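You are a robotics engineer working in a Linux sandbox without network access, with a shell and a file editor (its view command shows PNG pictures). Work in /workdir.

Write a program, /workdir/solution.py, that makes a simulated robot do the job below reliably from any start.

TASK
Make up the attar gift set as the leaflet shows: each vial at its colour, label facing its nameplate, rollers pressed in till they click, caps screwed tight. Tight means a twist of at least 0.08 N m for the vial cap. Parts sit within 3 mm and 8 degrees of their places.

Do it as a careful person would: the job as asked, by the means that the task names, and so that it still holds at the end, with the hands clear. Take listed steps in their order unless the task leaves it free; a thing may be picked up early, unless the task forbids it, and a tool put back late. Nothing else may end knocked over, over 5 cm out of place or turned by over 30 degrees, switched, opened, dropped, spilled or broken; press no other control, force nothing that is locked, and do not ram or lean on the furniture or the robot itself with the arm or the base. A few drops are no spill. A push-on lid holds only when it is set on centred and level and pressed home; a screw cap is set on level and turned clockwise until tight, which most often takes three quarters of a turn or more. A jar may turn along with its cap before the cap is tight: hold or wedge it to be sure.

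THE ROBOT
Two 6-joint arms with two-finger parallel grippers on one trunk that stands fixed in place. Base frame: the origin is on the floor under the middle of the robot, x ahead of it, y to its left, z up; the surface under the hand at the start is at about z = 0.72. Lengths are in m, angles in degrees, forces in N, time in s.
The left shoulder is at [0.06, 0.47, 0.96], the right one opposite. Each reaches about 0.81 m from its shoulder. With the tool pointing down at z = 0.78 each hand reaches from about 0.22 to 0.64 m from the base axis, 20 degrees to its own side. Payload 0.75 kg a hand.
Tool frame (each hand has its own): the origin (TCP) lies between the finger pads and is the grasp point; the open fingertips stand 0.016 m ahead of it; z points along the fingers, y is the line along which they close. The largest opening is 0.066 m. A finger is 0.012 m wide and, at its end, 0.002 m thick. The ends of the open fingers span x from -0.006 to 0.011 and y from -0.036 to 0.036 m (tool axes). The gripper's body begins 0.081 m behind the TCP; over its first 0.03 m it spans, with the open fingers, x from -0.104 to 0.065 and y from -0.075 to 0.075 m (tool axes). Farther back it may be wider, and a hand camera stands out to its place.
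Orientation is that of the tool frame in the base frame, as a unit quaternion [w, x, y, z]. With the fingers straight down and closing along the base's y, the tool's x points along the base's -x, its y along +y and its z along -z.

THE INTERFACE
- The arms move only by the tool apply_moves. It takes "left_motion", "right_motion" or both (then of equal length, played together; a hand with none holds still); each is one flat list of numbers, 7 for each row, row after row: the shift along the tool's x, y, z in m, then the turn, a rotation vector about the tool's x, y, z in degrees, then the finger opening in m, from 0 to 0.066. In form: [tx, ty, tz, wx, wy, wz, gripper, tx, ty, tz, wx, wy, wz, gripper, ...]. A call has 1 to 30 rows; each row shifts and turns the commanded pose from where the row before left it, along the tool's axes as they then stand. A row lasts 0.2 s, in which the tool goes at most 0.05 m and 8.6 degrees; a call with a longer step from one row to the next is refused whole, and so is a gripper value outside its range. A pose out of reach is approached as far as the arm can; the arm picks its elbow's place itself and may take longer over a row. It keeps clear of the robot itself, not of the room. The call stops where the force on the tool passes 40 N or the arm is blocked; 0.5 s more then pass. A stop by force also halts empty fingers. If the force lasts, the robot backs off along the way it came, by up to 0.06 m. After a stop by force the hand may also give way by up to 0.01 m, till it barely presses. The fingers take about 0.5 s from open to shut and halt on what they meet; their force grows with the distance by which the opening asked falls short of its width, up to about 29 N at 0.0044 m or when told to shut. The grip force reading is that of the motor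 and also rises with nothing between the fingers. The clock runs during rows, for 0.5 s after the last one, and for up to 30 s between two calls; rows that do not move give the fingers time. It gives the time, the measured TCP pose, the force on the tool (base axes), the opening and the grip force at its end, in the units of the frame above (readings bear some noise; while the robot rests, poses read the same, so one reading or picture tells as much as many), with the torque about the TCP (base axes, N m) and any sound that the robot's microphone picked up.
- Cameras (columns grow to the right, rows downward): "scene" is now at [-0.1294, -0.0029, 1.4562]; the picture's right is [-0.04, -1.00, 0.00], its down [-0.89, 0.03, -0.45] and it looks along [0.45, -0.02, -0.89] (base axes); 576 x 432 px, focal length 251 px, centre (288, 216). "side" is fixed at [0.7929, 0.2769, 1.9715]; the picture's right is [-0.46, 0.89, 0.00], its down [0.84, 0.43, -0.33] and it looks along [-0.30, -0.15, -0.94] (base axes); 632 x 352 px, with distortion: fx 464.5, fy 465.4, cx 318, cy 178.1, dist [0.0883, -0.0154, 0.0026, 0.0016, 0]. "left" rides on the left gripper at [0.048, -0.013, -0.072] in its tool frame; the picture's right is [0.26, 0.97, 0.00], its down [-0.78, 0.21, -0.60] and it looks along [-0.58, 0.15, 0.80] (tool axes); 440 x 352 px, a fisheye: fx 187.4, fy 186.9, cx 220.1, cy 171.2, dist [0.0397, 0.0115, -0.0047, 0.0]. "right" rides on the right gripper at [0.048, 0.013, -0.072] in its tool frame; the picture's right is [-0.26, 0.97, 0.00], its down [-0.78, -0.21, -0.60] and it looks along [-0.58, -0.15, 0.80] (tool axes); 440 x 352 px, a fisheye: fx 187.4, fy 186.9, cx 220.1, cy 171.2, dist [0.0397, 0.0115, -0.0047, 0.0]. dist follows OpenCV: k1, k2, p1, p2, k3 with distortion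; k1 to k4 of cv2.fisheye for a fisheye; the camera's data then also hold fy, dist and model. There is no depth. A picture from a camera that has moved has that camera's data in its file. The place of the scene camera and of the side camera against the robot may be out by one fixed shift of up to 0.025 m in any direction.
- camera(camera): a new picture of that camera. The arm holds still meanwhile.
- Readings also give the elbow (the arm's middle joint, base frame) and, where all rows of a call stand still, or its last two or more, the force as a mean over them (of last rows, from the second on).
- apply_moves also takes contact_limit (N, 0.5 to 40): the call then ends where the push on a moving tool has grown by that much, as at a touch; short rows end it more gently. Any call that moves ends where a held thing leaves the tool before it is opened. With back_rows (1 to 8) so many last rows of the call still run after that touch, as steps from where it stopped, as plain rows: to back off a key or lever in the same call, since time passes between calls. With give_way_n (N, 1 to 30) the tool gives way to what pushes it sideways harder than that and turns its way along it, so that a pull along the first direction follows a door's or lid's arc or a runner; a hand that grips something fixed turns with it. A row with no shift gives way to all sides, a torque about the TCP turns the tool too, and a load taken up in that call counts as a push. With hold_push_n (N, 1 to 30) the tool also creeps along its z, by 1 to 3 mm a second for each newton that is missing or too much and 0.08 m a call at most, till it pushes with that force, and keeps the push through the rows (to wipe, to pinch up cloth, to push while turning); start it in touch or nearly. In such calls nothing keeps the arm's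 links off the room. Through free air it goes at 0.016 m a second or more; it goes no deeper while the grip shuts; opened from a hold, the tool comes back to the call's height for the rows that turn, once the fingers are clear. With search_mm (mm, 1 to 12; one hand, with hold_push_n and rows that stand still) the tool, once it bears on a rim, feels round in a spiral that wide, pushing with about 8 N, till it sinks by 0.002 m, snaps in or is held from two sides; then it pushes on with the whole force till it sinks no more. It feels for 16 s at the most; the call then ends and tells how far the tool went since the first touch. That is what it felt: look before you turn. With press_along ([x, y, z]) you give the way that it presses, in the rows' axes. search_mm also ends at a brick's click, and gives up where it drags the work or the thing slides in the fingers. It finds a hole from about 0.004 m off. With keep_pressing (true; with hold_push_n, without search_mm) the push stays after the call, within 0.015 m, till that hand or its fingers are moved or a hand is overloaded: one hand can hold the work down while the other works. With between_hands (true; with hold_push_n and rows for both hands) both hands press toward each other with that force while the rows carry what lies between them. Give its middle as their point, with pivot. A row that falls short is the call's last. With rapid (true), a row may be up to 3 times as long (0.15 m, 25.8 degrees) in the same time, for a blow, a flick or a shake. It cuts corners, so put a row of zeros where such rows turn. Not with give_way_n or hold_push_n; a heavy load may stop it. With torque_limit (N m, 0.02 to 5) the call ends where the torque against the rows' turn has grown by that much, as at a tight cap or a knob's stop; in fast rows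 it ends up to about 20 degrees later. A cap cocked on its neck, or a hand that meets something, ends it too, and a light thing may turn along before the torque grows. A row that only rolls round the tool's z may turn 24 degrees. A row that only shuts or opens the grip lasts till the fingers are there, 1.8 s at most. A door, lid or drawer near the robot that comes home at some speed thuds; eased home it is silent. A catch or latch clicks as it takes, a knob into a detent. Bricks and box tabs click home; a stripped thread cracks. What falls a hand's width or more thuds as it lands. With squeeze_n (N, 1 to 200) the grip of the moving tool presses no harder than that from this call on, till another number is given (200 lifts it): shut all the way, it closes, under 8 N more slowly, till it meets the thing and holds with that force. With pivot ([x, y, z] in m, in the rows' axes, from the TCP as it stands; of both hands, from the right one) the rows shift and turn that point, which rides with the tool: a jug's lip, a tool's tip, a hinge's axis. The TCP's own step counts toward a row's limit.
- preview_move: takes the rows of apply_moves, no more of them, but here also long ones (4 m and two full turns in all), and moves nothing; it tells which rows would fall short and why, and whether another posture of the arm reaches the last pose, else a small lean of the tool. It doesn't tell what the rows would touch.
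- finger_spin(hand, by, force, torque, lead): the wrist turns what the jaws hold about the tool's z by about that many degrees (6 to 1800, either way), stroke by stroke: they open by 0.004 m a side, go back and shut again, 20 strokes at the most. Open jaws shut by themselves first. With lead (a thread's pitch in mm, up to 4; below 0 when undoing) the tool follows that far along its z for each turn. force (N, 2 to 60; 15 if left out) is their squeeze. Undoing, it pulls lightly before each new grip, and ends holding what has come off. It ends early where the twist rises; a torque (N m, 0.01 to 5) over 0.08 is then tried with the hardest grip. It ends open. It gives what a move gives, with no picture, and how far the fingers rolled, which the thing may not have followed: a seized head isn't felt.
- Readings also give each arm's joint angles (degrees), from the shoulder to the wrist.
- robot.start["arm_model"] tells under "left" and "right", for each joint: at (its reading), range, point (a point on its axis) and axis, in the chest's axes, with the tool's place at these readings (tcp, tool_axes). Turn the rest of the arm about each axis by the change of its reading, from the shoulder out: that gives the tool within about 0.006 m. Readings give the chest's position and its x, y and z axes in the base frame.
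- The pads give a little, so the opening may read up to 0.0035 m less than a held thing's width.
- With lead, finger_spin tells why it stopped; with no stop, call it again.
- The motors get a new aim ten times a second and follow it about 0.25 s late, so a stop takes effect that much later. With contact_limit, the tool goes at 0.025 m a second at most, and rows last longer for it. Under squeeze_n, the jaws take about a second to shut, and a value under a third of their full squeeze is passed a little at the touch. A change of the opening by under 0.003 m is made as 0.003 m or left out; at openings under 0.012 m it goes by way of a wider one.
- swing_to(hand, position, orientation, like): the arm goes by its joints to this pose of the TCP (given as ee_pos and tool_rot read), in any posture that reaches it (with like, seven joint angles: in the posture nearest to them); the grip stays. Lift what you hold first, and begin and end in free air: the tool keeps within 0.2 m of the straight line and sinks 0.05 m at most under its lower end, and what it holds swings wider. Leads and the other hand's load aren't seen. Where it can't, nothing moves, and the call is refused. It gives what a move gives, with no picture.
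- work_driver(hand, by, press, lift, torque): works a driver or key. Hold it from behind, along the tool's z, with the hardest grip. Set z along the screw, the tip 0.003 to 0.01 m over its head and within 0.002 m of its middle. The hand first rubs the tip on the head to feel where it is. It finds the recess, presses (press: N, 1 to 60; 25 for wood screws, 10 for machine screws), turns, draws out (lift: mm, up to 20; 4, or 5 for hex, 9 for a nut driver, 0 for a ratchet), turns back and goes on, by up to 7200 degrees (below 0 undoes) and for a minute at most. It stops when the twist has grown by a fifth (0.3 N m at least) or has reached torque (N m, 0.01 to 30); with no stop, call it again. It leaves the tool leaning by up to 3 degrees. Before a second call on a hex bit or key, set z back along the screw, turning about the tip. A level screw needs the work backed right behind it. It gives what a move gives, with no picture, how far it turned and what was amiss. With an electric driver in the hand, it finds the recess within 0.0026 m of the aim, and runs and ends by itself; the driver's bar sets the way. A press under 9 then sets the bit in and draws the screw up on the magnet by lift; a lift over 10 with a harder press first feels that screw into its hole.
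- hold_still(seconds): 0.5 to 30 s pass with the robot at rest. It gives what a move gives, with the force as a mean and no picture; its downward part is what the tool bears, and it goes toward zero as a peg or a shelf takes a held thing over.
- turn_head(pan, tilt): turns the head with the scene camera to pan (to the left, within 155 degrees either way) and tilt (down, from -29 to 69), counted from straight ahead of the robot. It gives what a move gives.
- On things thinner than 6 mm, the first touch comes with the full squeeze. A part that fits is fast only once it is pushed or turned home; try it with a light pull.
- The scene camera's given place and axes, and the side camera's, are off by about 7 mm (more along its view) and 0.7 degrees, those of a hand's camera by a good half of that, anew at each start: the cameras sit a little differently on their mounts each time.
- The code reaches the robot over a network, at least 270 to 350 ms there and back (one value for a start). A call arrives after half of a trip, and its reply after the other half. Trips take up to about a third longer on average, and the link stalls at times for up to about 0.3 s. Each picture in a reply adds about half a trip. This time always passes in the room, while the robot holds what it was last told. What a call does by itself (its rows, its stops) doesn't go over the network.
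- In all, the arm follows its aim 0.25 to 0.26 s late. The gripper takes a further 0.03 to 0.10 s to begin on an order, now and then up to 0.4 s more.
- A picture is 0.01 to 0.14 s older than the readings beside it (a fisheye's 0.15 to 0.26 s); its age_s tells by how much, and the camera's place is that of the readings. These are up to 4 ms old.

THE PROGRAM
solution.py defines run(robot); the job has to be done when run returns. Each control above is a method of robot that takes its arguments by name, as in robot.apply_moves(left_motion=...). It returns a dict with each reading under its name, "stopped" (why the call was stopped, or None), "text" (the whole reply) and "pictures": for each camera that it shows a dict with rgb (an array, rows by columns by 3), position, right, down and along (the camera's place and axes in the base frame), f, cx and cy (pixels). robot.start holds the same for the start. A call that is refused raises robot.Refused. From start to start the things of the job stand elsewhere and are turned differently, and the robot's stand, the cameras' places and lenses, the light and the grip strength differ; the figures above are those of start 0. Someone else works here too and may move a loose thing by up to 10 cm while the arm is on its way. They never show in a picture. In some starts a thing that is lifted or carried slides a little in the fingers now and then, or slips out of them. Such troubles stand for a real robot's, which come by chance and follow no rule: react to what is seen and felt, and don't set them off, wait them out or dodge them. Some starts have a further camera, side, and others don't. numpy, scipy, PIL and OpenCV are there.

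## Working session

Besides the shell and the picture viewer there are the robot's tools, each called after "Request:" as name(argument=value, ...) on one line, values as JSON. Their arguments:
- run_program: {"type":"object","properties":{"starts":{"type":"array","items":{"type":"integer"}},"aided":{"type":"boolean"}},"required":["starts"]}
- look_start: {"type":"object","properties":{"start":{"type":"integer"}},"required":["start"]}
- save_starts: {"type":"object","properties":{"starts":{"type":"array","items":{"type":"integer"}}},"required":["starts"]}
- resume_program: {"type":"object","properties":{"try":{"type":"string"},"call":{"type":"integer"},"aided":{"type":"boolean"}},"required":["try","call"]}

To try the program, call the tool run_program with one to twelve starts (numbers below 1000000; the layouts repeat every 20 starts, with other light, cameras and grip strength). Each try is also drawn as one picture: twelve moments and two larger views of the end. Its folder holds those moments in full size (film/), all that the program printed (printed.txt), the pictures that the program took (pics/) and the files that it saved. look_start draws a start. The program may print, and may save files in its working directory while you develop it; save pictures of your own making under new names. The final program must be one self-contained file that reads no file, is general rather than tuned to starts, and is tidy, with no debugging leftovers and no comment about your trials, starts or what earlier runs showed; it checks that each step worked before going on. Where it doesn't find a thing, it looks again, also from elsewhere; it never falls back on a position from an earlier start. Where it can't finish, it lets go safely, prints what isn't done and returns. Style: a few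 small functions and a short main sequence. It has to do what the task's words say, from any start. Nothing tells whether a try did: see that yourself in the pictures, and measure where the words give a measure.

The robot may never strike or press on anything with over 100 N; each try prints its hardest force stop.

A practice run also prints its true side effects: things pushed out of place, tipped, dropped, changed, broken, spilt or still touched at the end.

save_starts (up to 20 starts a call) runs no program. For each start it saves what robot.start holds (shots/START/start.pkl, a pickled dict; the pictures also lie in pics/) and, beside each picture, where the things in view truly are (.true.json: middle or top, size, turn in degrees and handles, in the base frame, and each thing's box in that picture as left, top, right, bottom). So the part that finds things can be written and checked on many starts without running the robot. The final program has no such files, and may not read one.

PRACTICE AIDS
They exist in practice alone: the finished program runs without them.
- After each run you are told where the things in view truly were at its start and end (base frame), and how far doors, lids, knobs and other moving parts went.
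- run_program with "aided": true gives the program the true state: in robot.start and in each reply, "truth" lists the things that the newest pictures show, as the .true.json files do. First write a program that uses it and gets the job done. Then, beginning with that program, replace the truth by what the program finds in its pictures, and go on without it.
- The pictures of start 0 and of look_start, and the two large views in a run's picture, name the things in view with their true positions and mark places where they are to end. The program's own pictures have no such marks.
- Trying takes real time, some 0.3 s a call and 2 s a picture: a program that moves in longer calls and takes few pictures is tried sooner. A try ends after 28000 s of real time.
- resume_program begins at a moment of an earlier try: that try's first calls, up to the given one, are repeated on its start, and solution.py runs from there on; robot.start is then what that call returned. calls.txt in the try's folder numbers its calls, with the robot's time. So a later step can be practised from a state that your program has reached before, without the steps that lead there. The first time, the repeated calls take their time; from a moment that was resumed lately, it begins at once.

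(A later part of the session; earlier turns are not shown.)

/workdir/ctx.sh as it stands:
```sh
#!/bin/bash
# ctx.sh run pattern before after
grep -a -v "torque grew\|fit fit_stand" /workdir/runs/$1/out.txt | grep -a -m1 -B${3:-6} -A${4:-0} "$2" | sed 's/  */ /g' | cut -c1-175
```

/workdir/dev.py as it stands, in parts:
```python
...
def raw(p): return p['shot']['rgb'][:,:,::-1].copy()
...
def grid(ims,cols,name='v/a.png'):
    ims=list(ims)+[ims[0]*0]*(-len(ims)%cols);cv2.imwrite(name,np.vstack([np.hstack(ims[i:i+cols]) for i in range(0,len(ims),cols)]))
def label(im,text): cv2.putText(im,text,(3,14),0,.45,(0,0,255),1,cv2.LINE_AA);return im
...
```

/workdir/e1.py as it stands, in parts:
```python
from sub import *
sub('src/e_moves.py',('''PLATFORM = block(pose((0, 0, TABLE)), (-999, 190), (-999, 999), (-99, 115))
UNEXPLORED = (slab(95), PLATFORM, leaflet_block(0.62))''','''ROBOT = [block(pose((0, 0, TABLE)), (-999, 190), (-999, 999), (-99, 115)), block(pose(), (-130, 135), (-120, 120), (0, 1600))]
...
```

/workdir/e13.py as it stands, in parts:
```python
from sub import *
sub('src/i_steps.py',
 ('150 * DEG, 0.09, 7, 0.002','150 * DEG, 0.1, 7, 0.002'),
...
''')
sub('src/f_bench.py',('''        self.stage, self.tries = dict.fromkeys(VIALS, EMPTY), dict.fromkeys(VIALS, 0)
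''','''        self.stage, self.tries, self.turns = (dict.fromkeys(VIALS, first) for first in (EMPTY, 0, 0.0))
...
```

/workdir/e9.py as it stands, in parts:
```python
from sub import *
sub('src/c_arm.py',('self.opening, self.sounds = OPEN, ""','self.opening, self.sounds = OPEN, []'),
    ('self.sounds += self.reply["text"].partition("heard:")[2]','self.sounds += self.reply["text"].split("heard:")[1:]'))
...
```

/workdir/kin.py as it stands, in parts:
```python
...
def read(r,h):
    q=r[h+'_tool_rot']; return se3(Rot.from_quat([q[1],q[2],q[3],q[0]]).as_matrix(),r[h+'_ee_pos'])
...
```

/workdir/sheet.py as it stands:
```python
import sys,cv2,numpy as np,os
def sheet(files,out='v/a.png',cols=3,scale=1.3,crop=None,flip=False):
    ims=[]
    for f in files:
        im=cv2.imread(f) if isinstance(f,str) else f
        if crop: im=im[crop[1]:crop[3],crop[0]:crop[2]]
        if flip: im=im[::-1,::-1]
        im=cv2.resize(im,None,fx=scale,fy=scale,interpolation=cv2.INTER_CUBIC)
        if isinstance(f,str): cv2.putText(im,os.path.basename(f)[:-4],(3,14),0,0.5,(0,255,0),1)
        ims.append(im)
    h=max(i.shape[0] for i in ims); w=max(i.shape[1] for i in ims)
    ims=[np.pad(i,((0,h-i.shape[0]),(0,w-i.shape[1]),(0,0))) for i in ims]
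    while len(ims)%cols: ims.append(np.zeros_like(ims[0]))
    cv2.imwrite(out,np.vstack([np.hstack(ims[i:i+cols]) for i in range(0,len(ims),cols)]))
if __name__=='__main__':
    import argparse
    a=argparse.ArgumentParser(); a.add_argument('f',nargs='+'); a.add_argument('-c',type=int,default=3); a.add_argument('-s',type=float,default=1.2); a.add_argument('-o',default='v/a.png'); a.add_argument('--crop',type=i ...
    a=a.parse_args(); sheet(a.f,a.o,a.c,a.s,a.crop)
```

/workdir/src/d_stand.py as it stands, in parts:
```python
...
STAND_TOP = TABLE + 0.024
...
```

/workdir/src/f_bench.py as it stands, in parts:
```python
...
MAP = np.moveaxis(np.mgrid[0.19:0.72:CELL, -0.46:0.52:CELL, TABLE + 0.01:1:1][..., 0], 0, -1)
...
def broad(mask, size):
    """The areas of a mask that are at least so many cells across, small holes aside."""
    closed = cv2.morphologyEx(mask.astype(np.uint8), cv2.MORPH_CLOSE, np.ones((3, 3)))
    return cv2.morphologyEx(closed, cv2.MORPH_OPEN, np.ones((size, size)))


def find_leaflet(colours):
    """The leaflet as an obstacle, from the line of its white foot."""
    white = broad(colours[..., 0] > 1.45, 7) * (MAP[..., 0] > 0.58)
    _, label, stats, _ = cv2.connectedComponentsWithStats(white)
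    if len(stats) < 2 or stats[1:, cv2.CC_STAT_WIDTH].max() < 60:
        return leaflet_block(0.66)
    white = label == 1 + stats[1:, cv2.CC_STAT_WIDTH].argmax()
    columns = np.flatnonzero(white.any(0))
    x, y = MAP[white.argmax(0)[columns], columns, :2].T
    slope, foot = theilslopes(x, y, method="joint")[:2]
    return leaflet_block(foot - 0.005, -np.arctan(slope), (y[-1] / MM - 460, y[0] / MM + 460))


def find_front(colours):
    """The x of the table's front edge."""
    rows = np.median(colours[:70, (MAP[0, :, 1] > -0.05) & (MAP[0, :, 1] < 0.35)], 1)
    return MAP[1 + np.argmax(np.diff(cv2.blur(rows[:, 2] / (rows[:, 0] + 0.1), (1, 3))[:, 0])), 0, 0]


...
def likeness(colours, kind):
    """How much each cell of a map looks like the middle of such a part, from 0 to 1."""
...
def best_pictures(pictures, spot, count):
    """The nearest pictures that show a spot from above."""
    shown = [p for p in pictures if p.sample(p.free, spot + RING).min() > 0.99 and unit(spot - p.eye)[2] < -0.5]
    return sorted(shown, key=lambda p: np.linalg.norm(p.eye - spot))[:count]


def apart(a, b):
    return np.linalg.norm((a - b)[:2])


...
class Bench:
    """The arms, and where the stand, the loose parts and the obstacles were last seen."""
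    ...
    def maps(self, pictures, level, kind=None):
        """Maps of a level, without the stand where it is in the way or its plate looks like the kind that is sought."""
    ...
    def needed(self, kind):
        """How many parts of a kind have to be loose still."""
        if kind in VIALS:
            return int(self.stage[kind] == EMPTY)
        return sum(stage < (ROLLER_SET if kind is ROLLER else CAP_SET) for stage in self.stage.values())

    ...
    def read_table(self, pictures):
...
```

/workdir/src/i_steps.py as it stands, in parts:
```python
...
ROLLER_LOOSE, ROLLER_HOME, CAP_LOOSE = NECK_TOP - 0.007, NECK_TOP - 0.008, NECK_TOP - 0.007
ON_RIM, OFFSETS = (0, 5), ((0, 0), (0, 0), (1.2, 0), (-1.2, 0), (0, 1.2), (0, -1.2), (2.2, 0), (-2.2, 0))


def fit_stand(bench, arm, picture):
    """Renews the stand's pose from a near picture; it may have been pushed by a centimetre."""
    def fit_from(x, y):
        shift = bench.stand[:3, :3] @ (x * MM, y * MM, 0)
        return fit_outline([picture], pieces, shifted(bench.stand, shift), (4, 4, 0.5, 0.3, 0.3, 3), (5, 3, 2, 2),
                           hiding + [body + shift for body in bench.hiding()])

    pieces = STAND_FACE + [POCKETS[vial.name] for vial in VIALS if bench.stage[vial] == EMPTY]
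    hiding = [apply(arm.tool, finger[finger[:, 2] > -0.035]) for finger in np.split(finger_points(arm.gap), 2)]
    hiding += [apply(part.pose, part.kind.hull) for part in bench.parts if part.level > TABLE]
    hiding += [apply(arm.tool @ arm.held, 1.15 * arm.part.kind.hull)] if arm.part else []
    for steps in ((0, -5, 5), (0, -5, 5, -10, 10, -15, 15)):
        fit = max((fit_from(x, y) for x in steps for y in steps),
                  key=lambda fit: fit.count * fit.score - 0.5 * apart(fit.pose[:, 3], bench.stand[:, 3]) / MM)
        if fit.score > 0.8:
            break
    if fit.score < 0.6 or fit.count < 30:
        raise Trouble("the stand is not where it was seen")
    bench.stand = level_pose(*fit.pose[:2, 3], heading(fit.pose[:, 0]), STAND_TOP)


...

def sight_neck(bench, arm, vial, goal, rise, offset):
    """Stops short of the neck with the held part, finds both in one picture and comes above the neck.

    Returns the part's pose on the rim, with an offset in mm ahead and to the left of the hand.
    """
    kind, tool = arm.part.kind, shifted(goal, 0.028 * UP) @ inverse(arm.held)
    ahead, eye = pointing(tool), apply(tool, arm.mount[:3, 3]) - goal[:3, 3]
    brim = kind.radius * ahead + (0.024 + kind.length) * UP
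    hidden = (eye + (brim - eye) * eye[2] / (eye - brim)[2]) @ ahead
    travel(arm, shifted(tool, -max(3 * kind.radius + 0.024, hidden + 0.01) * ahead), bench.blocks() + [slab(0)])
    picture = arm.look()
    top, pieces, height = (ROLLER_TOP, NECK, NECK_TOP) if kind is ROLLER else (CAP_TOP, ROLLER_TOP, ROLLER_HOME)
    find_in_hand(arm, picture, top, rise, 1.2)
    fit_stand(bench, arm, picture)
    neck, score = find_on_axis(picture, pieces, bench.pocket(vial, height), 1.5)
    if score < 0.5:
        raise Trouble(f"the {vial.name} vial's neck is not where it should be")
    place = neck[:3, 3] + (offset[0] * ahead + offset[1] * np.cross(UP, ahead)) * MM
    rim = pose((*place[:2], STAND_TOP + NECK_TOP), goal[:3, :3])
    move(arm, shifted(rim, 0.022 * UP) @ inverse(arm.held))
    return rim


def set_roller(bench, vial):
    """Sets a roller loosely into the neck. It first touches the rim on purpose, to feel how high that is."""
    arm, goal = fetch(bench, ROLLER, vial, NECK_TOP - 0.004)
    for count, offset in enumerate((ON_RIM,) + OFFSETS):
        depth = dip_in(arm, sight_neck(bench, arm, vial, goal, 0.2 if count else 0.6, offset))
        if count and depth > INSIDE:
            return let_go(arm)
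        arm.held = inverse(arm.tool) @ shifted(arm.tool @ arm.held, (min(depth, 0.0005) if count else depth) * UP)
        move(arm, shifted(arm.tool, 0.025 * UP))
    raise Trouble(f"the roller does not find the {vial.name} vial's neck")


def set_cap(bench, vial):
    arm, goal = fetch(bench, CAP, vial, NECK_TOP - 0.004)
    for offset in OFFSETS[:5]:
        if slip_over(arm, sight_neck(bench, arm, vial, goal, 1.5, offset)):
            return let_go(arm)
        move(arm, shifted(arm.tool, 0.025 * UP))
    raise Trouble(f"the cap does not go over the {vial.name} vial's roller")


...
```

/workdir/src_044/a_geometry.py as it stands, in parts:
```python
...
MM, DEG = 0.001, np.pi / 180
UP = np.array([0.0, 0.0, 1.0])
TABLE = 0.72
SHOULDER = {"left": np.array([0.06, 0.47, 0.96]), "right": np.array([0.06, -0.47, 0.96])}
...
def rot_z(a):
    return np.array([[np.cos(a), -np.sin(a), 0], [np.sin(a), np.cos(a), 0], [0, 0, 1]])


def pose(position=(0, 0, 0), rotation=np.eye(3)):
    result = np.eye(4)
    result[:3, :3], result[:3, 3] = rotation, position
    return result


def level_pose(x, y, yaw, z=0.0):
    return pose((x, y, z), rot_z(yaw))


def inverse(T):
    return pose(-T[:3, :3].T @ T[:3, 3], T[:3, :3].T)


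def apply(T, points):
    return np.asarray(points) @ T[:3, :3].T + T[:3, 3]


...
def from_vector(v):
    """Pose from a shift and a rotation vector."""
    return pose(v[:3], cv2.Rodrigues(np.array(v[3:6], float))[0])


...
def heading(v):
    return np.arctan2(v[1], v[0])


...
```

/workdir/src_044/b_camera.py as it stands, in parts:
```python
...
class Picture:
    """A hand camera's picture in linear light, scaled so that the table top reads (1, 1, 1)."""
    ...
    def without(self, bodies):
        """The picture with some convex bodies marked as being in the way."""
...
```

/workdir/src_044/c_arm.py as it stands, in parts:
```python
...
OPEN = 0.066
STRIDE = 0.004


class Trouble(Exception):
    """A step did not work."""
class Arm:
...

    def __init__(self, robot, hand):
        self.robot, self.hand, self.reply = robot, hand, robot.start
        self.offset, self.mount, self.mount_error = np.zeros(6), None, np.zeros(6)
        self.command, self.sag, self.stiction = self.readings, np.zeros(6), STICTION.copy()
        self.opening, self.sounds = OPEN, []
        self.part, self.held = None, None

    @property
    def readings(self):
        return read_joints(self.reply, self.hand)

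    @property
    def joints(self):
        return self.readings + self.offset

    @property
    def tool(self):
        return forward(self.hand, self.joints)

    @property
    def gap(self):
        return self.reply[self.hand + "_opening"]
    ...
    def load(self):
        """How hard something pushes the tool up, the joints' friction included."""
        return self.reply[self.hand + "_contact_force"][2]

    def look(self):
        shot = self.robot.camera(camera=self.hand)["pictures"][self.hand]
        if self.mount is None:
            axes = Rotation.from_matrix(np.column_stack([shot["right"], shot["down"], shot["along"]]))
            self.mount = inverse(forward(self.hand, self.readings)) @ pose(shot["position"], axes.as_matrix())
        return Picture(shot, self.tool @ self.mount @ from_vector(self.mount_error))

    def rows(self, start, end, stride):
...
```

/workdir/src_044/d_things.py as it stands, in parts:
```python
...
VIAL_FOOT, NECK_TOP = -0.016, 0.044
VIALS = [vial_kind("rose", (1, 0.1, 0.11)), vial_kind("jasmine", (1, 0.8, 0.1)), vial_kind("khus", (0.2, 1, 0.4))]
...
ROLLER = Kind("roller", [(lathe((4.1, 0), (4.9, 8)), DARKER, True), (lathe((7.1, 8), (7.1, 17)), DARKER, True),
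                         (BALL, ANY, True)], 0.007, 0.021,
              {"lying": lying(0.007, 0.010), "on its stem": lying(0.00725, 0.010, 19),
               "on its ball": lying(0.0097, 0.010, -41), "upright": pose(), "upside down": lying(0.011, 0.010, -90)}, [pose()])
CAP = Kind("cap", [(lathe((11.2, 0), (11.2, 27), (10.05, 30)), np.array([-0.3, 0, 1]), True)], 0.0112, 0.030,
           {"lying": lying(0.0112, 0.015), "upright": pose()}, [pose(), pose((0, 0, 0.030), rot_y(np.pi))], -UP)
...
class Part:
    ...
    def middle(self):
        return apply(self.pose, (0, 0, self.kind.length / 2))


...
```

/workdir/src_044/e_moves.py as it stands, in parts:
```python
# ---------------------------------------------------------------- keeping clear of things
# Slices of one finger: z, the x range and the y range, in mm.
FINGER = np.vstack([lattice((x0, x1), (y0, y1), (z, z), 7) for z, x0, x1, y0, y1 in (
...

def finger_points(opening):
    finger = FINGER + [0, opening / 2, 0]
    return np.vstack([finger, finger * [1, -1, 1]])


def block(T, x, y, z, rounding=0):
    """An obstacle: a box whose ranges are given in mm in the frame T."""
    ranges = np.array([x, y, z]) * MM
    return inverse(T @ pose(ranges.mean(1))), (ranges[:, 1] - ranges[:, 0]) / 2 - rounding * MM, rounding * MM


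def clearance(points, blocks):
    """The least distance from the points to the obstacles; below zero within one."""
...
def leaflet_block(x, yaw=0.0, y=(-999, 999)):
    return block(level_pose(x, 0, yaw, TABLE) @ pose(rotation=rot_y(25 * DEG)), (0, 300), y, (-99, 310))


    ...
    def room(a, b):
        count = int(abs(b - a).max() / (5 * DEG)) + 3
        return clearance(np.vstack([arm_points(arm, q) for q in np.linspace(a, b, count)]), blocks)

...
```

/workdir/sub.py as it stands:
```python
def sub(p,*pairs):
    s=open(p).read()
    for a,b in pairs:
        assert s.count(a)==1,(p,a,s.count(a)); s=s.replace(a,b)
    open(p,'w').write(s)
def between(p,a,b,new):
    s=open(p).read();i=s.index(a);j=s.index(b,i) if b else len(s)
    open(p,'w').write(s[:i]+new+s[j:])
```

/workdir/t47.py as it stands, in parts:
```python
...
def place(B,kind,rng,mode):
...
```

View /workdir/v/a.png

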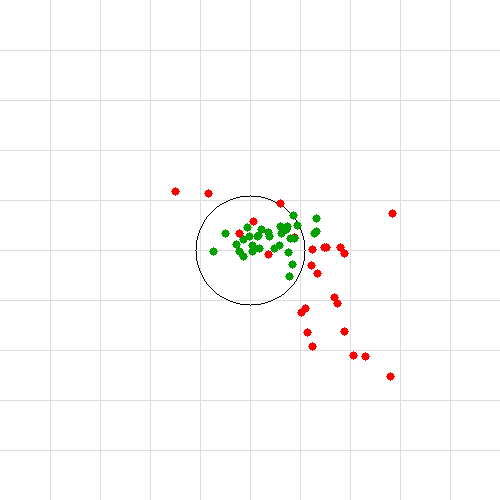

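```bash
cd /workdir && export OMP_NUM_THREADS=1 && cat > e14.py <<'E'
from sub import *
sub('src/i_steps.py',
 ('ON_RIM, OFFSETS = (0, 5), ((0, 0), (0, 0), (1.2, 0), (-1.2, 0), (0, 1.2), (0, -1.2), (2.2, 0), (-2.2, 0))\n',
  'AIMS = ((-0.9, 0), (-0.9, 0), (-2, 0), (0.2, 0), (-1.2, 1.3), (-1.2, -1.3), (-3.1, 0), (1.2, 0))\n'),
 ('''def sight_neck(''','''def aims(arm, goal):
    """The offsets for try after try: mostly toward the shoulder, for a part that meets the rim slides away from it."""
    outward = rot_z(heading(goal[:3, 3] - SHOULDER[arm.hand]))
    return [outward @ (out * MM, aside * MM, 0) for out, aside in AIMS]


def sight_neck('''),
 ('with an offset in mm ahead and to the left of the hand.','with the offset added.'),
 ('''    place = neck[:3, 3] + (offset[0] * ahead + offset[1] * np.cross(UP, ahead)) * MM
    rim = pose((*place[:2], STAND_TOP + NECK_TOP), goal[:3, :3])
''','''    rim = pose(np.r_[neck[:2, 3], STAND_TOP + NECK_TOP] + offset, goal[:3, :3])
'''),
 ('''    for count, offset in enumerate((ON_RIM,) + OFFSETS):
''','''    on_rim = -0.005 * (goal @ inverse(arm.held))[:3, 1]
    for count, offset in enumerate([on_rim] + aims(arm, goal)):
'''),
 ('for offset in OFFSETS[:5]:','for offset in aims(arm, goal)[:6]:'))
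E
python e14.py; grep -a -v "torque grew\|fit(\|edge out\|^calib\|Setback" runs/046_start59/out.txt | sed 's/  */ /g; s/true-est.*\] tilt/T/' | cut -c1-150 | head -42; python - <<'E'
import pickle,numpy as np
D=pickle.load(open('/workdir/runs/046_start59/log.pkl','rb'));last=None
for p in D['pics']:
    for t in p['truth'] or []:
        if 'leaflet' in t['name']:
            if t['centre']!=last: print(pn if last else '',p['n'],p['tag'],t['centre'],t['yaw']);last=t['centre']
            pn=p['n']
E
```

```text
survey ['cap 1.91 [0.41 0.26]', 'cap 1.83 [0.4 0.11]', 'cap 1.77 [0.4 0.2]', 'roller 1.54 [0.28 0.17]', 'rose 1.54 [ 0.39 -0.26]', 'khus 1.49 [ 0.31 -
PLAN stand right final pitch 0 cost 0.8 [ 0.42 -0.06 0.74] [ 0.36 -0.05 0.74] cam z 0.00 0.00
 inspected(5, True) rose n109 est [ 385.25 -258.23 749.87] tilt 0 yaw -150 T 0 yaw -148.0
PLAN rose right final pitch 0 cost 0.0 [ 0.39 -0.26 0.72] [ 0.41 -0.05 0.74] cam z -0.00 0.00
 again 0.91 [ 0.09 0.79 -0.06]
 [117] stopped in row 6 (right hand): the held thing left the tool
TROUBLE n117 the hand was stopped or lost what it held
survey ['cap 1.94 [0.41 0.26]', 'rose 1.70 [ 0.39 -0.26]', 'cap 1.67 [0.4 0.11]', 'cap 1.58 [0.4 0.2]', 'roller 1.53 [0.29 0.17]', 'roller 1.52 [0.45 
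TROUBLE n169 the jasmine is not where it was seen
survey ['cap 1.90 [0.41 0.26]', 'roller 1.63 [0.29 0.17]', 'cap 1.63 [0.4 0.11]', 'cap 1.62 [0.4 0.2]', 'rose 1.60 [ 0.39 -0.26]', 'roller 1.59 [0.44 
 inspected(5, True) khus n219 est [ 304.02 -149.55 750.62] tilt 0 yaw 121 T 0 yaw 120.0
PLAN khus right final pitch 0 cost 0.0 [ 0.3 -0.15 0.72] [ 0.3 -0.04 0.74] cam z 0.00 -0.00
 again 0.88 [ 0.62 0.22 -0.22]
 held khus n228 est [300.42 -36.72 795.04] tilt 1 yaw 172 T 1 yaw 173.0
 tilt_in khus OK
 released khus n243 est [297.09 -37.74 758.17] tilt 0 yaw 172 T 0 yaw 173.0
CHECKPOINT 001 call 244 t 530.3
 inspected(3, True) rose n250 est [ 390.47 -258.86 750.03] tilt 0 yaw -134 T 0 yaw -132.0
PLAN rose right final pitch 0 cost 0.0 [ 0.39 -0.26 0.72] [ 0.41 -0.05 0.74] cam z 0.00 0.00
 again 0.83 [-0.37 -0.16 -0.25]
 held rose n262 est [412.65 -51.11 794.62] tilt 1 yaw 173 T 1 yaw 173.0
 tilt_in rose OK
 released rose n277 est [401.9 -56.59 758.37] tilt 0 yaw 173 T 0 yaw 173.0
CHECKPOINT 101 call 278 t 585.9
TROUBLE n289 the jasmine is not where it was seen
survey ['cap 1.94 [0.41 0.26]', 'cap 1.69 [0.4 0.2]', 'cap 1.68 [0.4 0.11]', 'roller 1.58 [ 0.65 -0.21]', 'jasmine 1.54 [ 0.59 -0.07]', 'roller 1.52 [
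 inspected(4, True) jasmine n327 est [587.35 -73.84 750.05] tilt 0 yaw -6 T 0 yaw -6.0
PLAN jasmine right final pitch 42 cost 3.6 [ 0.59 -0.07 0.72] [ 0.35 -0.05 0.74] cam z -0.67 -0.67
 again 0.55 [-0.07 0.69 -1.51]
 held jasmine n338 est [344.86 -48.4 796.4 ] tilt 8 yaw 171 T 1 yaw 172.0
 tilt_in jasmine MISSED
TROUBLE n349 a pose is out of reach
 released jasmine n360 est [ 390.79 -179.3 750.51] tilt 0 yaw 150 T 0 yaw 151.0
survey ['cap 1.90 [0.41 0.26]', 'jasmine 1.75 [ 0.39 -0.18]', 'cap 1.64 [0.4 0.2]', 'cap 1.60 [0.4 0.11]', 'roller 1.55 [0.28 0.17]', 'roller 1.53 [0.
PLAN stand right final pitch 0 cost 0.7 [ 0.35 -0.05 0.74] [ 0.36 -0.02 0.74] cam z 0.00 0.00
 inspected(3, True) jasmine n409 est [ 389.03 -177.84 749.28] tilt 0 yaw 151 T 0 yaw 151.0
PLAN jasmine right final pitch 0 cost 0.0 [ 0.39 -0.18 0.72] [ 0.35 -0.02 0.74] cam z 0.00 -0.00
 again 0.92 [ 0.36 0.43 -0.04]
 held jasmine n420 est [351.26 -22.48 790.45] tilt 1 yaw 147 T 1 yaw 148.0
 tilt_in jasmine OK
 released jasmine n431 est [351.15 -25.84 758.1 ] tilt 0 yaw 147 T 0 yaw 147.0
CHECKPOINT 111 call 432 t 915.6
 6 calibrate<calibrate [0.756, -0.009, 0.853] -95.0
549 560 look_at<inspect [0.765, -0.007, 0.853] -93.0
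```

```bash
cd /workdir && export OMP_NUM_THREADS=1 && grep -a "^survey" runs/046_start59/out.txt | head -3 | grep -ao "jasmine[^']*"; ./ctx.sh 046_start59 "SWEEP" 2 5 | cut -c1-150; cat > t74.py <<'E'
from dev import *
D=load('046_start59');P=D['pics'];ims=[]
for p in P:
    if 160<p['n']<=169 or p['n']==338 or 545<=p['n']<=562:
        ims.append(label(raw(p),'%d %s'%(p['n'],p['tag'])))
print(len(ims));grid(ims[:9],3)
for c in D['log']:
    if 550<=c[1]<=559: r=c[4];print(c[1],r['right_ee_pos'],r['right_contact_force'],r['right_opening'])
E
python t74.py
```

```text
jasmine 1.48 [ 0.59 -0.07]
jasmine 1.16 [0.39 0.11]
jasmine 0.95 [0.39 0.2 ]
CHECKPOINT 331 call 539 t 1171.1
 inspected(5, True) roller n549 est [ 653.81 -211.94 727.05] tilt 90 yaw -11 true-est [-258.81 157.94 63.95] tilt 0 yaw 101.0
SWEEP roller [ 0.65 -0.21 0.73] shift [-44.22 -66.67 0. ] right z [ 0.64 -0.04 -0.77]
TROUBLE n564 the roller is not where it was seen
Setback: the roller is not where it was seen.
 fit(0.91 269 moved 2.0) stand n570 est [350.38 -27.66 732. ] tilt 0 yaw 147 true-est [-2.38 4.66 0. ] tilt 0 yaw 147.0
survey ['cap 1.94 [0.41 0.26]', 'cap 1.86 [0.4 0.11]', 'cap 1.68 [0.4 0.2]', 'roller 1.40 [0.57 0.31]']
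 inspected(3, True) roller n602 est [567.76 305.09 726.83] tilt 90 yaw 17 true-est [-2.76 2.91 0.17] tilt 90 yaw -165.0
11
550 [0.65, -0.1857, 0.7926] [-9.4, -6.5, 1.9] 0.0
551 [0.6528, -0.1838, 0.7588] [-9.9, -4.0, 9.1] 0.0
552 [0.6521, -0.1842, 0.7526] [-0.7, 0.4, 4.9] 0.0
553 [0.65, -0.1874, 0.7483] [0.9, 0.2, -3.4] 0.0
554 [0.6528, -0.1894, 0.7503] [4.2, 2.0, -0.9] 0.0
555 [0.6529, -0.1886, 0.751] [2.5, 0.7, -0.8] 0.0
556 [0.6519, -0.1884, 0.7461] [-9.0, -3.7, 7.1] 0.0
557 [0.6048, -0.2611, 0.7501] [6.8, 4.3, -5.1] 0.0
558 [0.6031, -0.262, 0.7978] [6.0, 3.3, -5.1] 0.0
559 [0.5669, -0.2939, 0.7743] [-6.8, -2.7, 0.8] 0.0659
```

View /workdir/v/a.png

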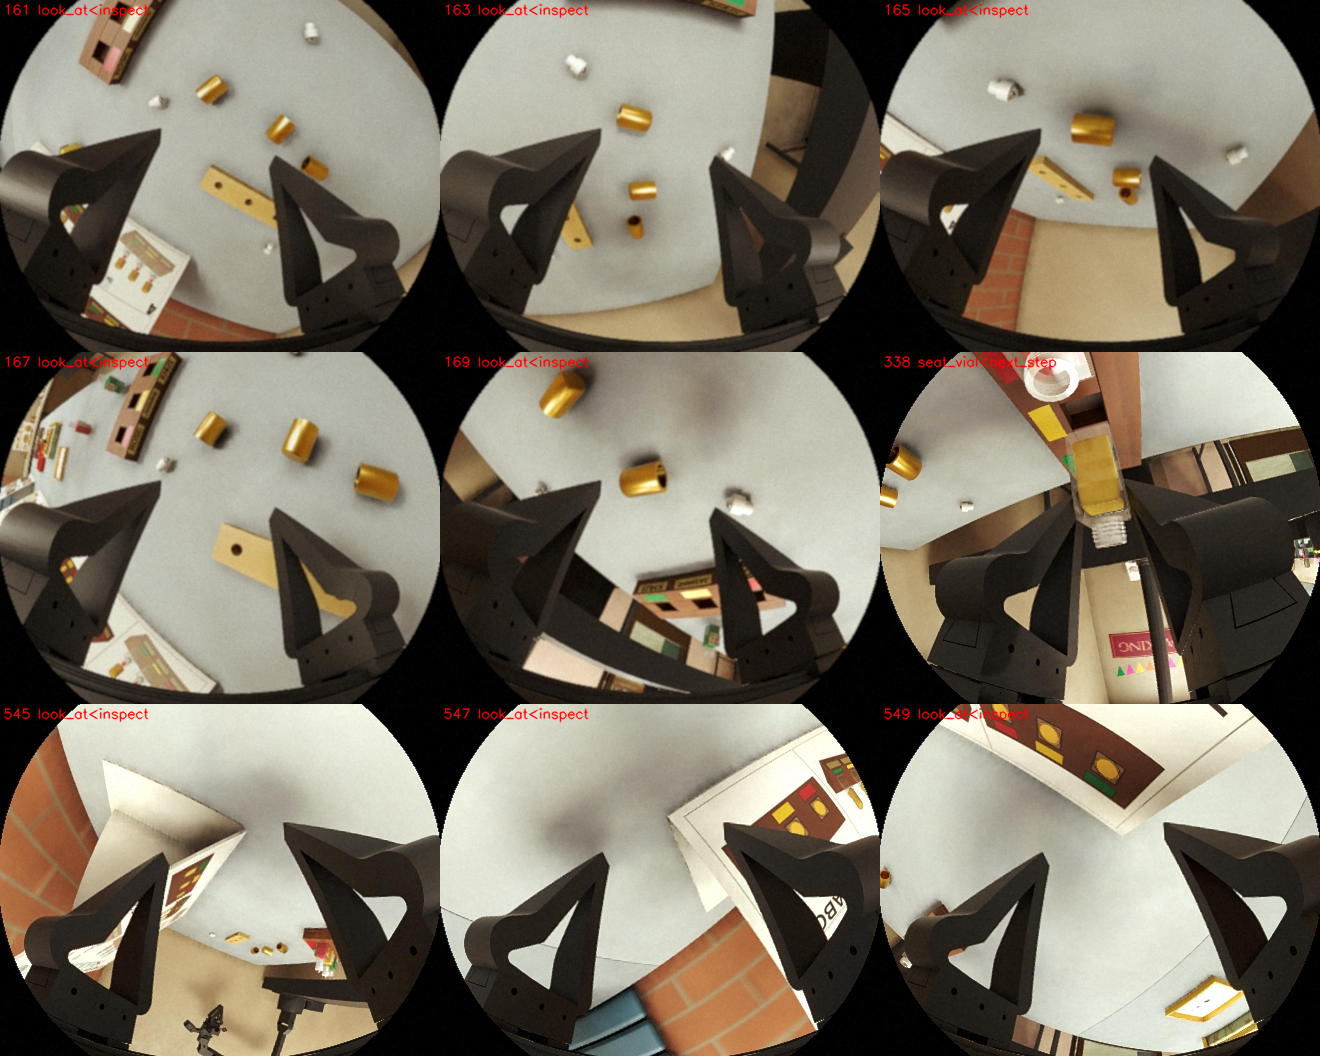

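```bash
cd /workdir && export OMP_NUM_THREADS=1 && cat sv.py t41.py; cat > t75.py <<'E'
from dev import *
def surveys(run):
    D=pickle.load(open(f'runs/{run}/log.pkl','rb'));S=[p for p in D['pics'] if p['tag']=='look_at<survey']
    return [S[i:i+12] for i in range(0,len(S)-11,12)]
if __name__=='__main__':
  ims=[]
  for S in surveys('046_start59'):
    b=Bench.__new__(Bench);b.stand=S[0]['stand'];b.stage=dict(zip(VIALS,S[0]['stage']));b.parts=[];b.snags=[];b.mistaken=[]
    m=b.maps([Picture(p['shot'],p['pose']) for p in S],TABLE)[0];L=find_leaflet(m)
    im=(np.clip(m*.45,0,1)**(1/2.2)*255).astype(np.uint8)[...,::-1].copy();c=clearance(MAP[...,None,:],[L]);im[abs(c)<.001]=(0,0,255)
    w=broad(m[..., 0] > 1.45, 7);im[(cv2.dilate(w,np.ones((3,3)))-w)>0]=(255,0,0);ims.append(im[::-1,::-1][:140])
  grid(ims,2)
E
python t75.py
```

```text
from t32 import *
def survey_set(s):
    name=f'v/survey_{s}.pkl'
    if not os.path.exists(name):
        run=glob.glob(f'runs/03[12]_start{s}')[0];D=pickle.load(open(run+'/log.pkl','rb'))
        stand,cal,TT=pickle.load(open(glob.glob(run+'/cal_*.pkl')[0],'rb'))
        P=[p for p in D['pics'] if p['tag'].startswith('look_at<survey')]
        seen={(t['name'],tuple(np.round(t['centre'],2))):t for t in TT+[t for p in P for t in p['truth'] or []]}
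        pickle.dump((P,stand,list(seen.values())),open(name,'wb'))
    P,stand,TT=pickle.load(open(name,'rb'))
    for p in P: p['pic']=Picture(p['shot'],p['pose'])
    return P,stand,TT
def mapim(c): return (np.clip(c*.5,0,1)**(1/2.2)*255).astype(np.uint8)[::-1,::-1,::-1].copy()
def contour(im,m,col): cv2.drawContours(im,cv2.findContours(m[::-1,::-1].astype(np.uint8),cv2.RETR_LIST,cv2.CHAIN_APPROX_NONE)[0],-1,col,1)
def mpix(p): return (int(MAP.shape[1]-1-(p[1]-MAP[0,0,1])/CELL),int(MAP.shape[0]-1-(p[0]-MAP[0,0,0])/CELL))
class FakeBench(Bench):
    def __init__(s,stand,stage=(0,0,0)):
        s.stand,s.parts,s.room,s.front=stand,[],list(UNEXPLORED),.2;s.stage=dict(zip(VIALS,stage));s.snags=[];s.mistaken=[]
def kind_of(t):
    n=t['name'];return 'roller' if 'plug' in n else 'cap' if 'vial cap' in n else n.split()[0] if 'attar vial' in n else None
if __name__=='__main__':
    ims=[]
    for s in range(20,40):
        P,stand,TT=survey_set(s);c=table_map([p['pic'] for p in P],0.0);im=mapim(c)
        contour(im,clearance(MAP[...,None,:],[find_leaflet(table_map([p['pic'] for p in P],0.01))])<.001,(0,0,255))
        L=[t for t in TT if t['name']=='leaflet' and t['centre'][1]>-.3]
        if L: print(s,L[0]['centre'],L[0]['yaw'],L[0]['size'],L[0]['tilt'])
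        ims.append(label(im[:100,30:430].copy(),str(s)))
    grid(ims,3)
from sv import *
import multiprocessing as mp
def one(s):
    P,stand,TT=survey_set(s);b=FakeBench(stand);b.mistaken=[];b.read_table([p['pic'] for p in P]);out=[]
    for t in TT:
        if kind_of(t) and not any(p.kind.name==kind_of(t) and apart(p.middle,t['centre'])<.014 for p in b.parts): out.append('MISSING %s %s'%(kind_of(t),t['centre']))
    for p in b.parts:
        if not any(p.kind.name==kind_of(t) and apart(p.middle,t['centre'])<.014 for t in TT):
            rank=sum(o.kind is p.kind and o.score>p.score for o in b.parts);out.append('false %s %.2f %s rank %d'%(p.kind.name,p.score,p.middle[:2],rank))
    return s,len(b.room)-3,'%.2f'%min(p.score for p in b.parts if any(p.kind.name==kind_of(t) and apart(p.middle,t['centre'])<.014 for t in TT)),out
for r in mp.Pool(2).map(one,range(20,40)): print(*r)
```

View /workdir/v/a.png

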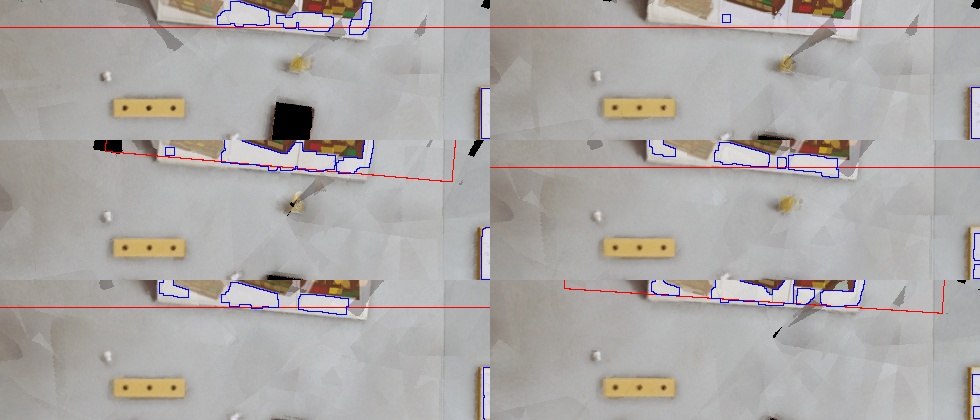

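```bash
cd /workdir && export OMP_NUM_THREADS=1 && cat > t76.py <<'E'
from t75 import *
ims=[]
for run,k,i in (('046_start59',1,9),('046_start59',2,3),('046_start52',0,9),('046_start55',0,3)):
    p=surveys(run)[k][i];pic=Picture(p['shot'],p['pose']);im=raw(p)
    m=pic.without([apply(p['tool'], f[f[:, 2] > -0.035]) for f in np.split(finger_points(p['gap']), 2)])
    for a,c in ((m.free,(0,0,255)),(pic.free,(255,0,0))): im[(cv2.dilate(a,np.ones((3,3)))-a)>0]=c
    ims.append(im[80:280])
grid(ims,2)
E
python t76.py
```

```text
(no output)
```

View /workdir/v/a.png

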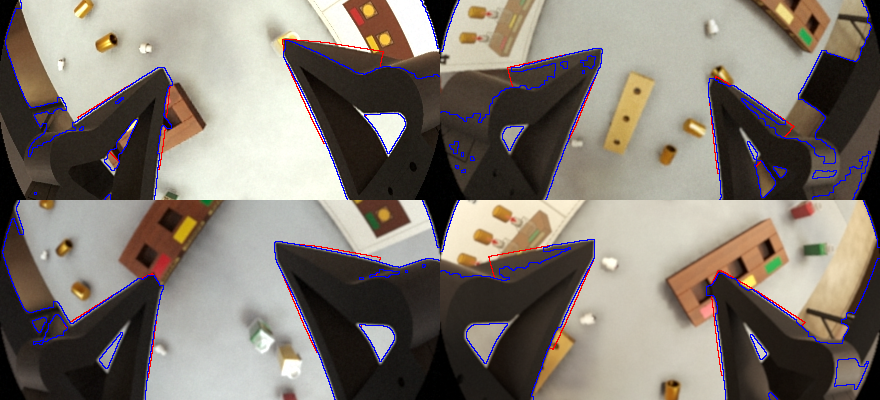

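```bash
cd /workdir && export OMP_NUM_THREADS=1 && cat > e15.py <<'E'
from sub import *
s=open('src/e_moves.py').read()
finger=s[s.index('# Slices of one finger'):s.index('PALM =')];fp=s[s.index('def finger_points'):s.index('def block(')]
sub('src/e_moves.py',(finger,''),(fp,''))
sub('src/c_arm.py',('STRIDE = 0.004\n\n\n','STRIDE = 0.004\n'+finger+'\n\n'+fp),
 ('''    def look(self):
''','''    @property
    def fingers(self):
        """The fingers as bodies that hide what is behind them."""
        return [apply(self.tool, finger[finger[:, 2] > -0.06]) for finger in np.split(finger_points(self.gap), 2)]

    def look(self):
'''),
 ('''        return Picture(shot, self.tool @ self.mount @ from_vector(self.mount_error))
''','''        picture = Picture(shot, self.tool @ self.mount @ from_vector(self.mount_error))
        return picture if self.part else picture.without(self.fingers)
'''))
sub('src/i_steps.py',('''    hiding = [apply(arm.tool, finger[finger[:, 2] > -0.035]) for finger in np.split(finger_points(arm.gap), 2)]
    hiding += [apply(part''','''    hiding = [apply(part'''),('1.15 * arm.part.kind.hull)] if','1.15 * arm.part.kind.hull), *arm.fingers] if'))
between('src/f_bench.py','def find_leaflet(','def find_front(','''def find_leaflet(colours):
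    """The leaflet as an obstacle, from the line of its white foot."""
    far = (MAP[..., 0] > 0.58) & (MAP[..., 1] > -0.38)
    white = broad(colours[..., 0] > max(0.5 + 0.5 * np.percentile(colours[far, 0], 98), 1.15), 5) * far
    _, label, stats, _ = cv2.connectedComponentsWithStats(white)
    if len(stats) < 2 or stats[1:, cv2.CC_STAT_WIDTH].max() < 60:
        return leaflet_block(0.66)
    white = label == 1 + stats[1:, cv2.CC_STAT_WIDTH].argmax()
    columns = np.flatnonzero(white.any(0))
    x, y = MAP[white.argmax(0)[columns], columns, :2].T
    slope, foot = theilslopes(x, y, method="joint")[:2]
    return leaflet_block(foot - 0.005, -np.arctan(slope), (y[-1] / MM - 460, y[0] / MM + 460))


''')
E
python e15.py; cat > t77.py <<'E'
from t75 import *
import multiprocessing as mp
def masked(p): return Picture(p['shot'],p['pose']).without([apply(p['tool'], f[f[:, 2] > -0.06]) for f in np.split(finger_points(p['gap']), 2)])
def kind_of(t):
    n=t['name'];return 'roller' if 'plug' in n else 'cap' if 'vial cap' in n else n.split()[0] if 'attar vial' in n else None
def sets():
    if not os.path.exists('v/sets.pkl'):
        out=[]
        for s in range(20,40):
            P,stand,TT=pickle.load(open(f'v/survey_{s}.pkl','rb'));out.append((str(s),P,stand,(0,0,0),TT))
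        for s in range(50,60):
            for k,S in enumerate(surveys(f'046_start{s}')):
                out.append((f'{s}.{k}',S,S[0]['stand'],S[0]['stage'],list({(t['name'],tuple(t['centre'])):t for p in S for t in p['truth']}.values())))
        for o in out: pickle.dump(o,open('v/set_%s.pkl'%o[0],'wb'))
        pickle.dump([o[0] for o in out],open('v/sets.pkl','wb'))
    return pickle.load(open('v/sets.pkl','rb'))
def one(name):
    s,P,stand,stage,TT=pickle.load(open('v/set_%s.pkl'%name,'rb'))
    b=Bench.__new__(Bench);b.stand=stand;b.stage=dict(zip(VIALS,stage));b.parts=[];b.snags=[];b.mistaken=[]
    b.read_table([masked(p) for p in P]);out=[];L=[t for t in TT if t['name']=='leaflet' and t['centre'][1]>-.3]
    TT=[t for t in TT if kind_of(t) and t['centre'][2]<.755]
    for t in TT:
        if not any(p.kind.name==kind_of(t) and apart(p.middle,t['centre'])<.014 for p in b.parts): out.append('MISSING %s %s'%(kind_of(t),t['centre']))
    for p in b.parts:
        if not any(p.kind.name==kind_of(t) and apart(p.middle,t['centre'])<.014 for t in TT):
            rank=sum(o.kind is p.kind and o.score>p.score for o in b.parts);out.append('false %s %.2f %s rank %d/%d'%(p.kind.name,p.score,p.middle[:2],rank,b.needed(p.kind)))
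    c=L and clearance(apply(level_pose(*L[0]['centre'][:2],(L[0]['yaw']+90)*DEG,TABLE),[[(-.09,y,.005)] for y in (-.21,.21)]),b.room[2:3])*1e3
    return s,'default' if b.room[2][1][1]>.9 else '',np.round(c).astype(int),*out
if __name__=='__main__':
    print(' | '.join(' '.join(map(str,r)) for r in mp.Pool(2).map(one,sys.argv[1:] or sets())).replace('  ',' '))
E
python t77.py
```

```text
20 [ -7 -14] false roller 0.97 [0.23 0.07] rank 3/3 | 21 [-15 -13] false roller 1.02 [0.23 0.05] rank 3/3 | 22 [-10  2] | 23 [-11 -14] | 24 [-7 -9] | 25 [-7 -8] false roller 1.10 [ 0.57 -0.09] rank 3/3 | 26 [-4 -4] false cap 1.33 [ 0.6 -0.2] rank 3/3 false roller 1.03 [ 0.55 -0.29] rank 3/3 false roller 0.92 [ 0.52 -0.33] rank 4/3 | 27 [ -9 -18] | 28 [ -9 -16] | 29 [-10 -10] | 30 [-7 -8] | 31 [-13 -16] MISSING jasmine [0.524, -0.311, 0.75] false roller 1.10 [ 0.52 -0.32] rank 3/3 false jasmine 1.06 [0.28 0.1 ] rank 0/1 | 32 [-7 -9] | 33 [-15 -5] false roller 1.09 [ 0.6 -0.24] rank 3/3 false roller 1.05 [0.24 0.06] rank 4/3 false cap 0.95 [ 0.54 -0.21] rank 3/3 false roller 0.91 [ 0.55 -0.28] rank 5/3 | 34 [-14 -11] | 35 [-8 -9] false roller 0.91 [0.28 0.09] rank 3/3 | 36 [-10 -12] | 37 [ -7 -11] false roller 0.93 [ 0.56 -0.31] rank 3/3 false roller 0.93 [0.28 0.09] rank 4/3 | 38 [-98 59] false roller 0.95 [0.37 0.15] rank 3/3 | 39 [-8 -7] false roller 1.12 [ 0.22 -0.01] rank 3/3 | 50.0 [-7 -7] | 50.1 [-10  0] | 51.0 [-14 -7] false roller 1.15 [ 0.56 -0.3 ] rank 3/3 false roller 0.93 [ 0.36 -0.36] rank 4/3 | 52.0 [-6 -5] | 52.1 [-7 -5] | 53.0 [-13 -6] | 53.1 [-16  0] | 54.0 [-13 -10] | 55.0 [ -9 -11] false cap 1.35 [ 0.57 -0.16] rank 3/3 false cap 1.07 [ 0.58 -0.4 ] rank 4/3 false roller 1.01 [ 0.49 -0.4 ] rank 3/3 false roller 1.01 [0.28 0.09] rank 4/3 | 55.1 [-10 -10] false roller 1.54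 [ 0.49 -0.17] rank 2/3 false cap 1.43 [ 0.52 -0.17] rank 3/3 false roller 1.04 [0.28 0.07] rank 4/3 | 55.2 [-10 -10] false roller 1.08 [0.28 0.04] rank 2/2 | 56.0 [-10 -11] | 56.1 [ -9 -11] false cap 0.92 [ 0.56 -0.11] rank 3/3 | 57.0 [ -8 -10] false roller 1.01 [0.28 0.16] rank 3/3 | 57.1 [ -8 -10] | 57.2 [ -7 -10] false roller 1.00 [0.28 0.08] rank 2/2 false roller 0.97 [0.29 0.01] rank 3/2 | 58.0 default [-76 -69] | 59.0 [-8 -4] false cap 1.32 [ 0.59 -0.07] rank 3/3 | 59.1 [-8 -5] MISSING jasmine [0.585, -0.068, 0.75] false jasmine 1.03 [0.39 0.11] rank 0/1 | 59.2 [-8 -5] MISSING jasmine [0.585, -0.068, 0.75] false jasmine 1.05 [0.39 0.11] rank 0/1 | 59.3 [-8 -5] false roller 0.96 [ 0.24 -0.01] rank 3/3 | 59.4 [-8 -5] false roller 0.95 [ 0.24 -0.02] rank 3/3 | 59.5 [-8 -4]
```

```bash
cd /workdir && export OMP_NUM_THREADS=1 && cat > t78.py <<'E'
from t77 import *
def get(name):
    s,P,stand,stage,TT=pickle.load(open('v/set_%s.pkl'%name,'rb'))
    b=Bench.__new__(Bench);b.stand=stand;b.stage=dict(zip(VIALS,stage));b.parts=[];b.snags=[];b.mistaken=[]
    pics=[masked(p) for p in P];return b,pics,b.maps(pics,TABLE),TT
def jas(name):
    b,pics,M,TT=get(name);out=[]
    for k in VIALS+[CAP,ROLLER]:
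        v=[]
        for t in TT:
            if kind_of(t)==k.name and t['centre'][2]<.755:
                near=np.linalg.norm(MAP[...,:2]-t['centre'][:2],axis=2)<.014;like=(likeness(M[0],k)+likeness(M[k in VIALS],k))/2*near
                v.append(like.max())
        out.append(min(v,default=np.nan))
    return out
if __name__=='__main__':
    S=sets();R=np.array(mp.Pool(2).map(jas,S))
    for k,kind in enumerate(VIALS+[CAP,ROLLER]): print(kind.name,[(S[i],round(float(R[i,k]),2)) for i in np.argsort(R[:,k])[:6]])
    ims=[]
    for name in ('38','58.0','31','59.1'):
        b,pics,M,TT=get(name);m=M[0];L=find_leaflet(m);far = (MAP[..., 0] > 0.58) & (MAP[..., 1] > -0.38);th=max(0.5 + 0.5 * np.percentile(m[far, 0], 98), 1.15)
        im=(np.clip(m*.45,0,1)**(1/2.2)*255).astype(np.uint8)[...,::-1].copy();c=clearance(MAP[...,None,:],[L]);im[abs(c)<.001]=(0,0,255)
        w=broad(m[..., 0] > th, 5);im[(cv2.dilate(w,np.ones((3,3)))-w)>0]=(255,0,0);ims.append(label(im[::-1,::-1][:130].copy(),name+' %.2f'%th))
        for t in TT:
            if kind_of(t)=='jasmine':
                near=np.linalg.norm(MAP[...,:2]-t['centre'][:2],axis=2)<.006;print(name,[np.median(x[near],0) for x in M],len(best_pictures(pics,np.r_[t['centre'][:2],.73],3)))
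    grid(ims,2)
E
python t78.py
```

```text
rose [('26', 0.34), ('27', 0.42), ('37', 0.43), ('22', 0.52), ('57.1', 0.52), ('35', 0.54)]
jasmine [('59.2', 0.14), ('59.1', 0.17), ('31', 0.24), ('59.3', 0.52), ('57.1', 0.57), ('57.0', 0.58)]
khus [('37', 0.65), ('57.0', 0.65), ('57.1', 0.67), ('59.0', 0.71), ('59.1', 0.73), ('58.0', 0.73)]
cap [('35', 0.44), ('54.0', 0.52), ('25', 0.53), ('26', 0.55), ('55.1', 0.57), ('55.2', 0.59)]
roller [('56.1', 0.68), ('31', 0.7), ('56.0', 0.72), ('26', 0.73), ('21', 0.76), ('59.5', 0.77)]
38 [array([0.63, 0.38, 0.14], dtype=float32), array([1.11, 0.77, 0.13], dtype=float32)] 3
58.0 [array([0.66, 0.4 , 0.15], dtype=float32), array([1.25, 0.94, 0.2 ], dtype=float32)] 3
31 [array([1.09, 0.82, 0.37], dtype=float32), array([1.66, 1.48, 1.14], dtype=float32)] 3
59.1 [array([1.  , 0.83, 0.35], dtype=float32), array([0.83, 0.68, 0.27], dtype=float32)] 0
```

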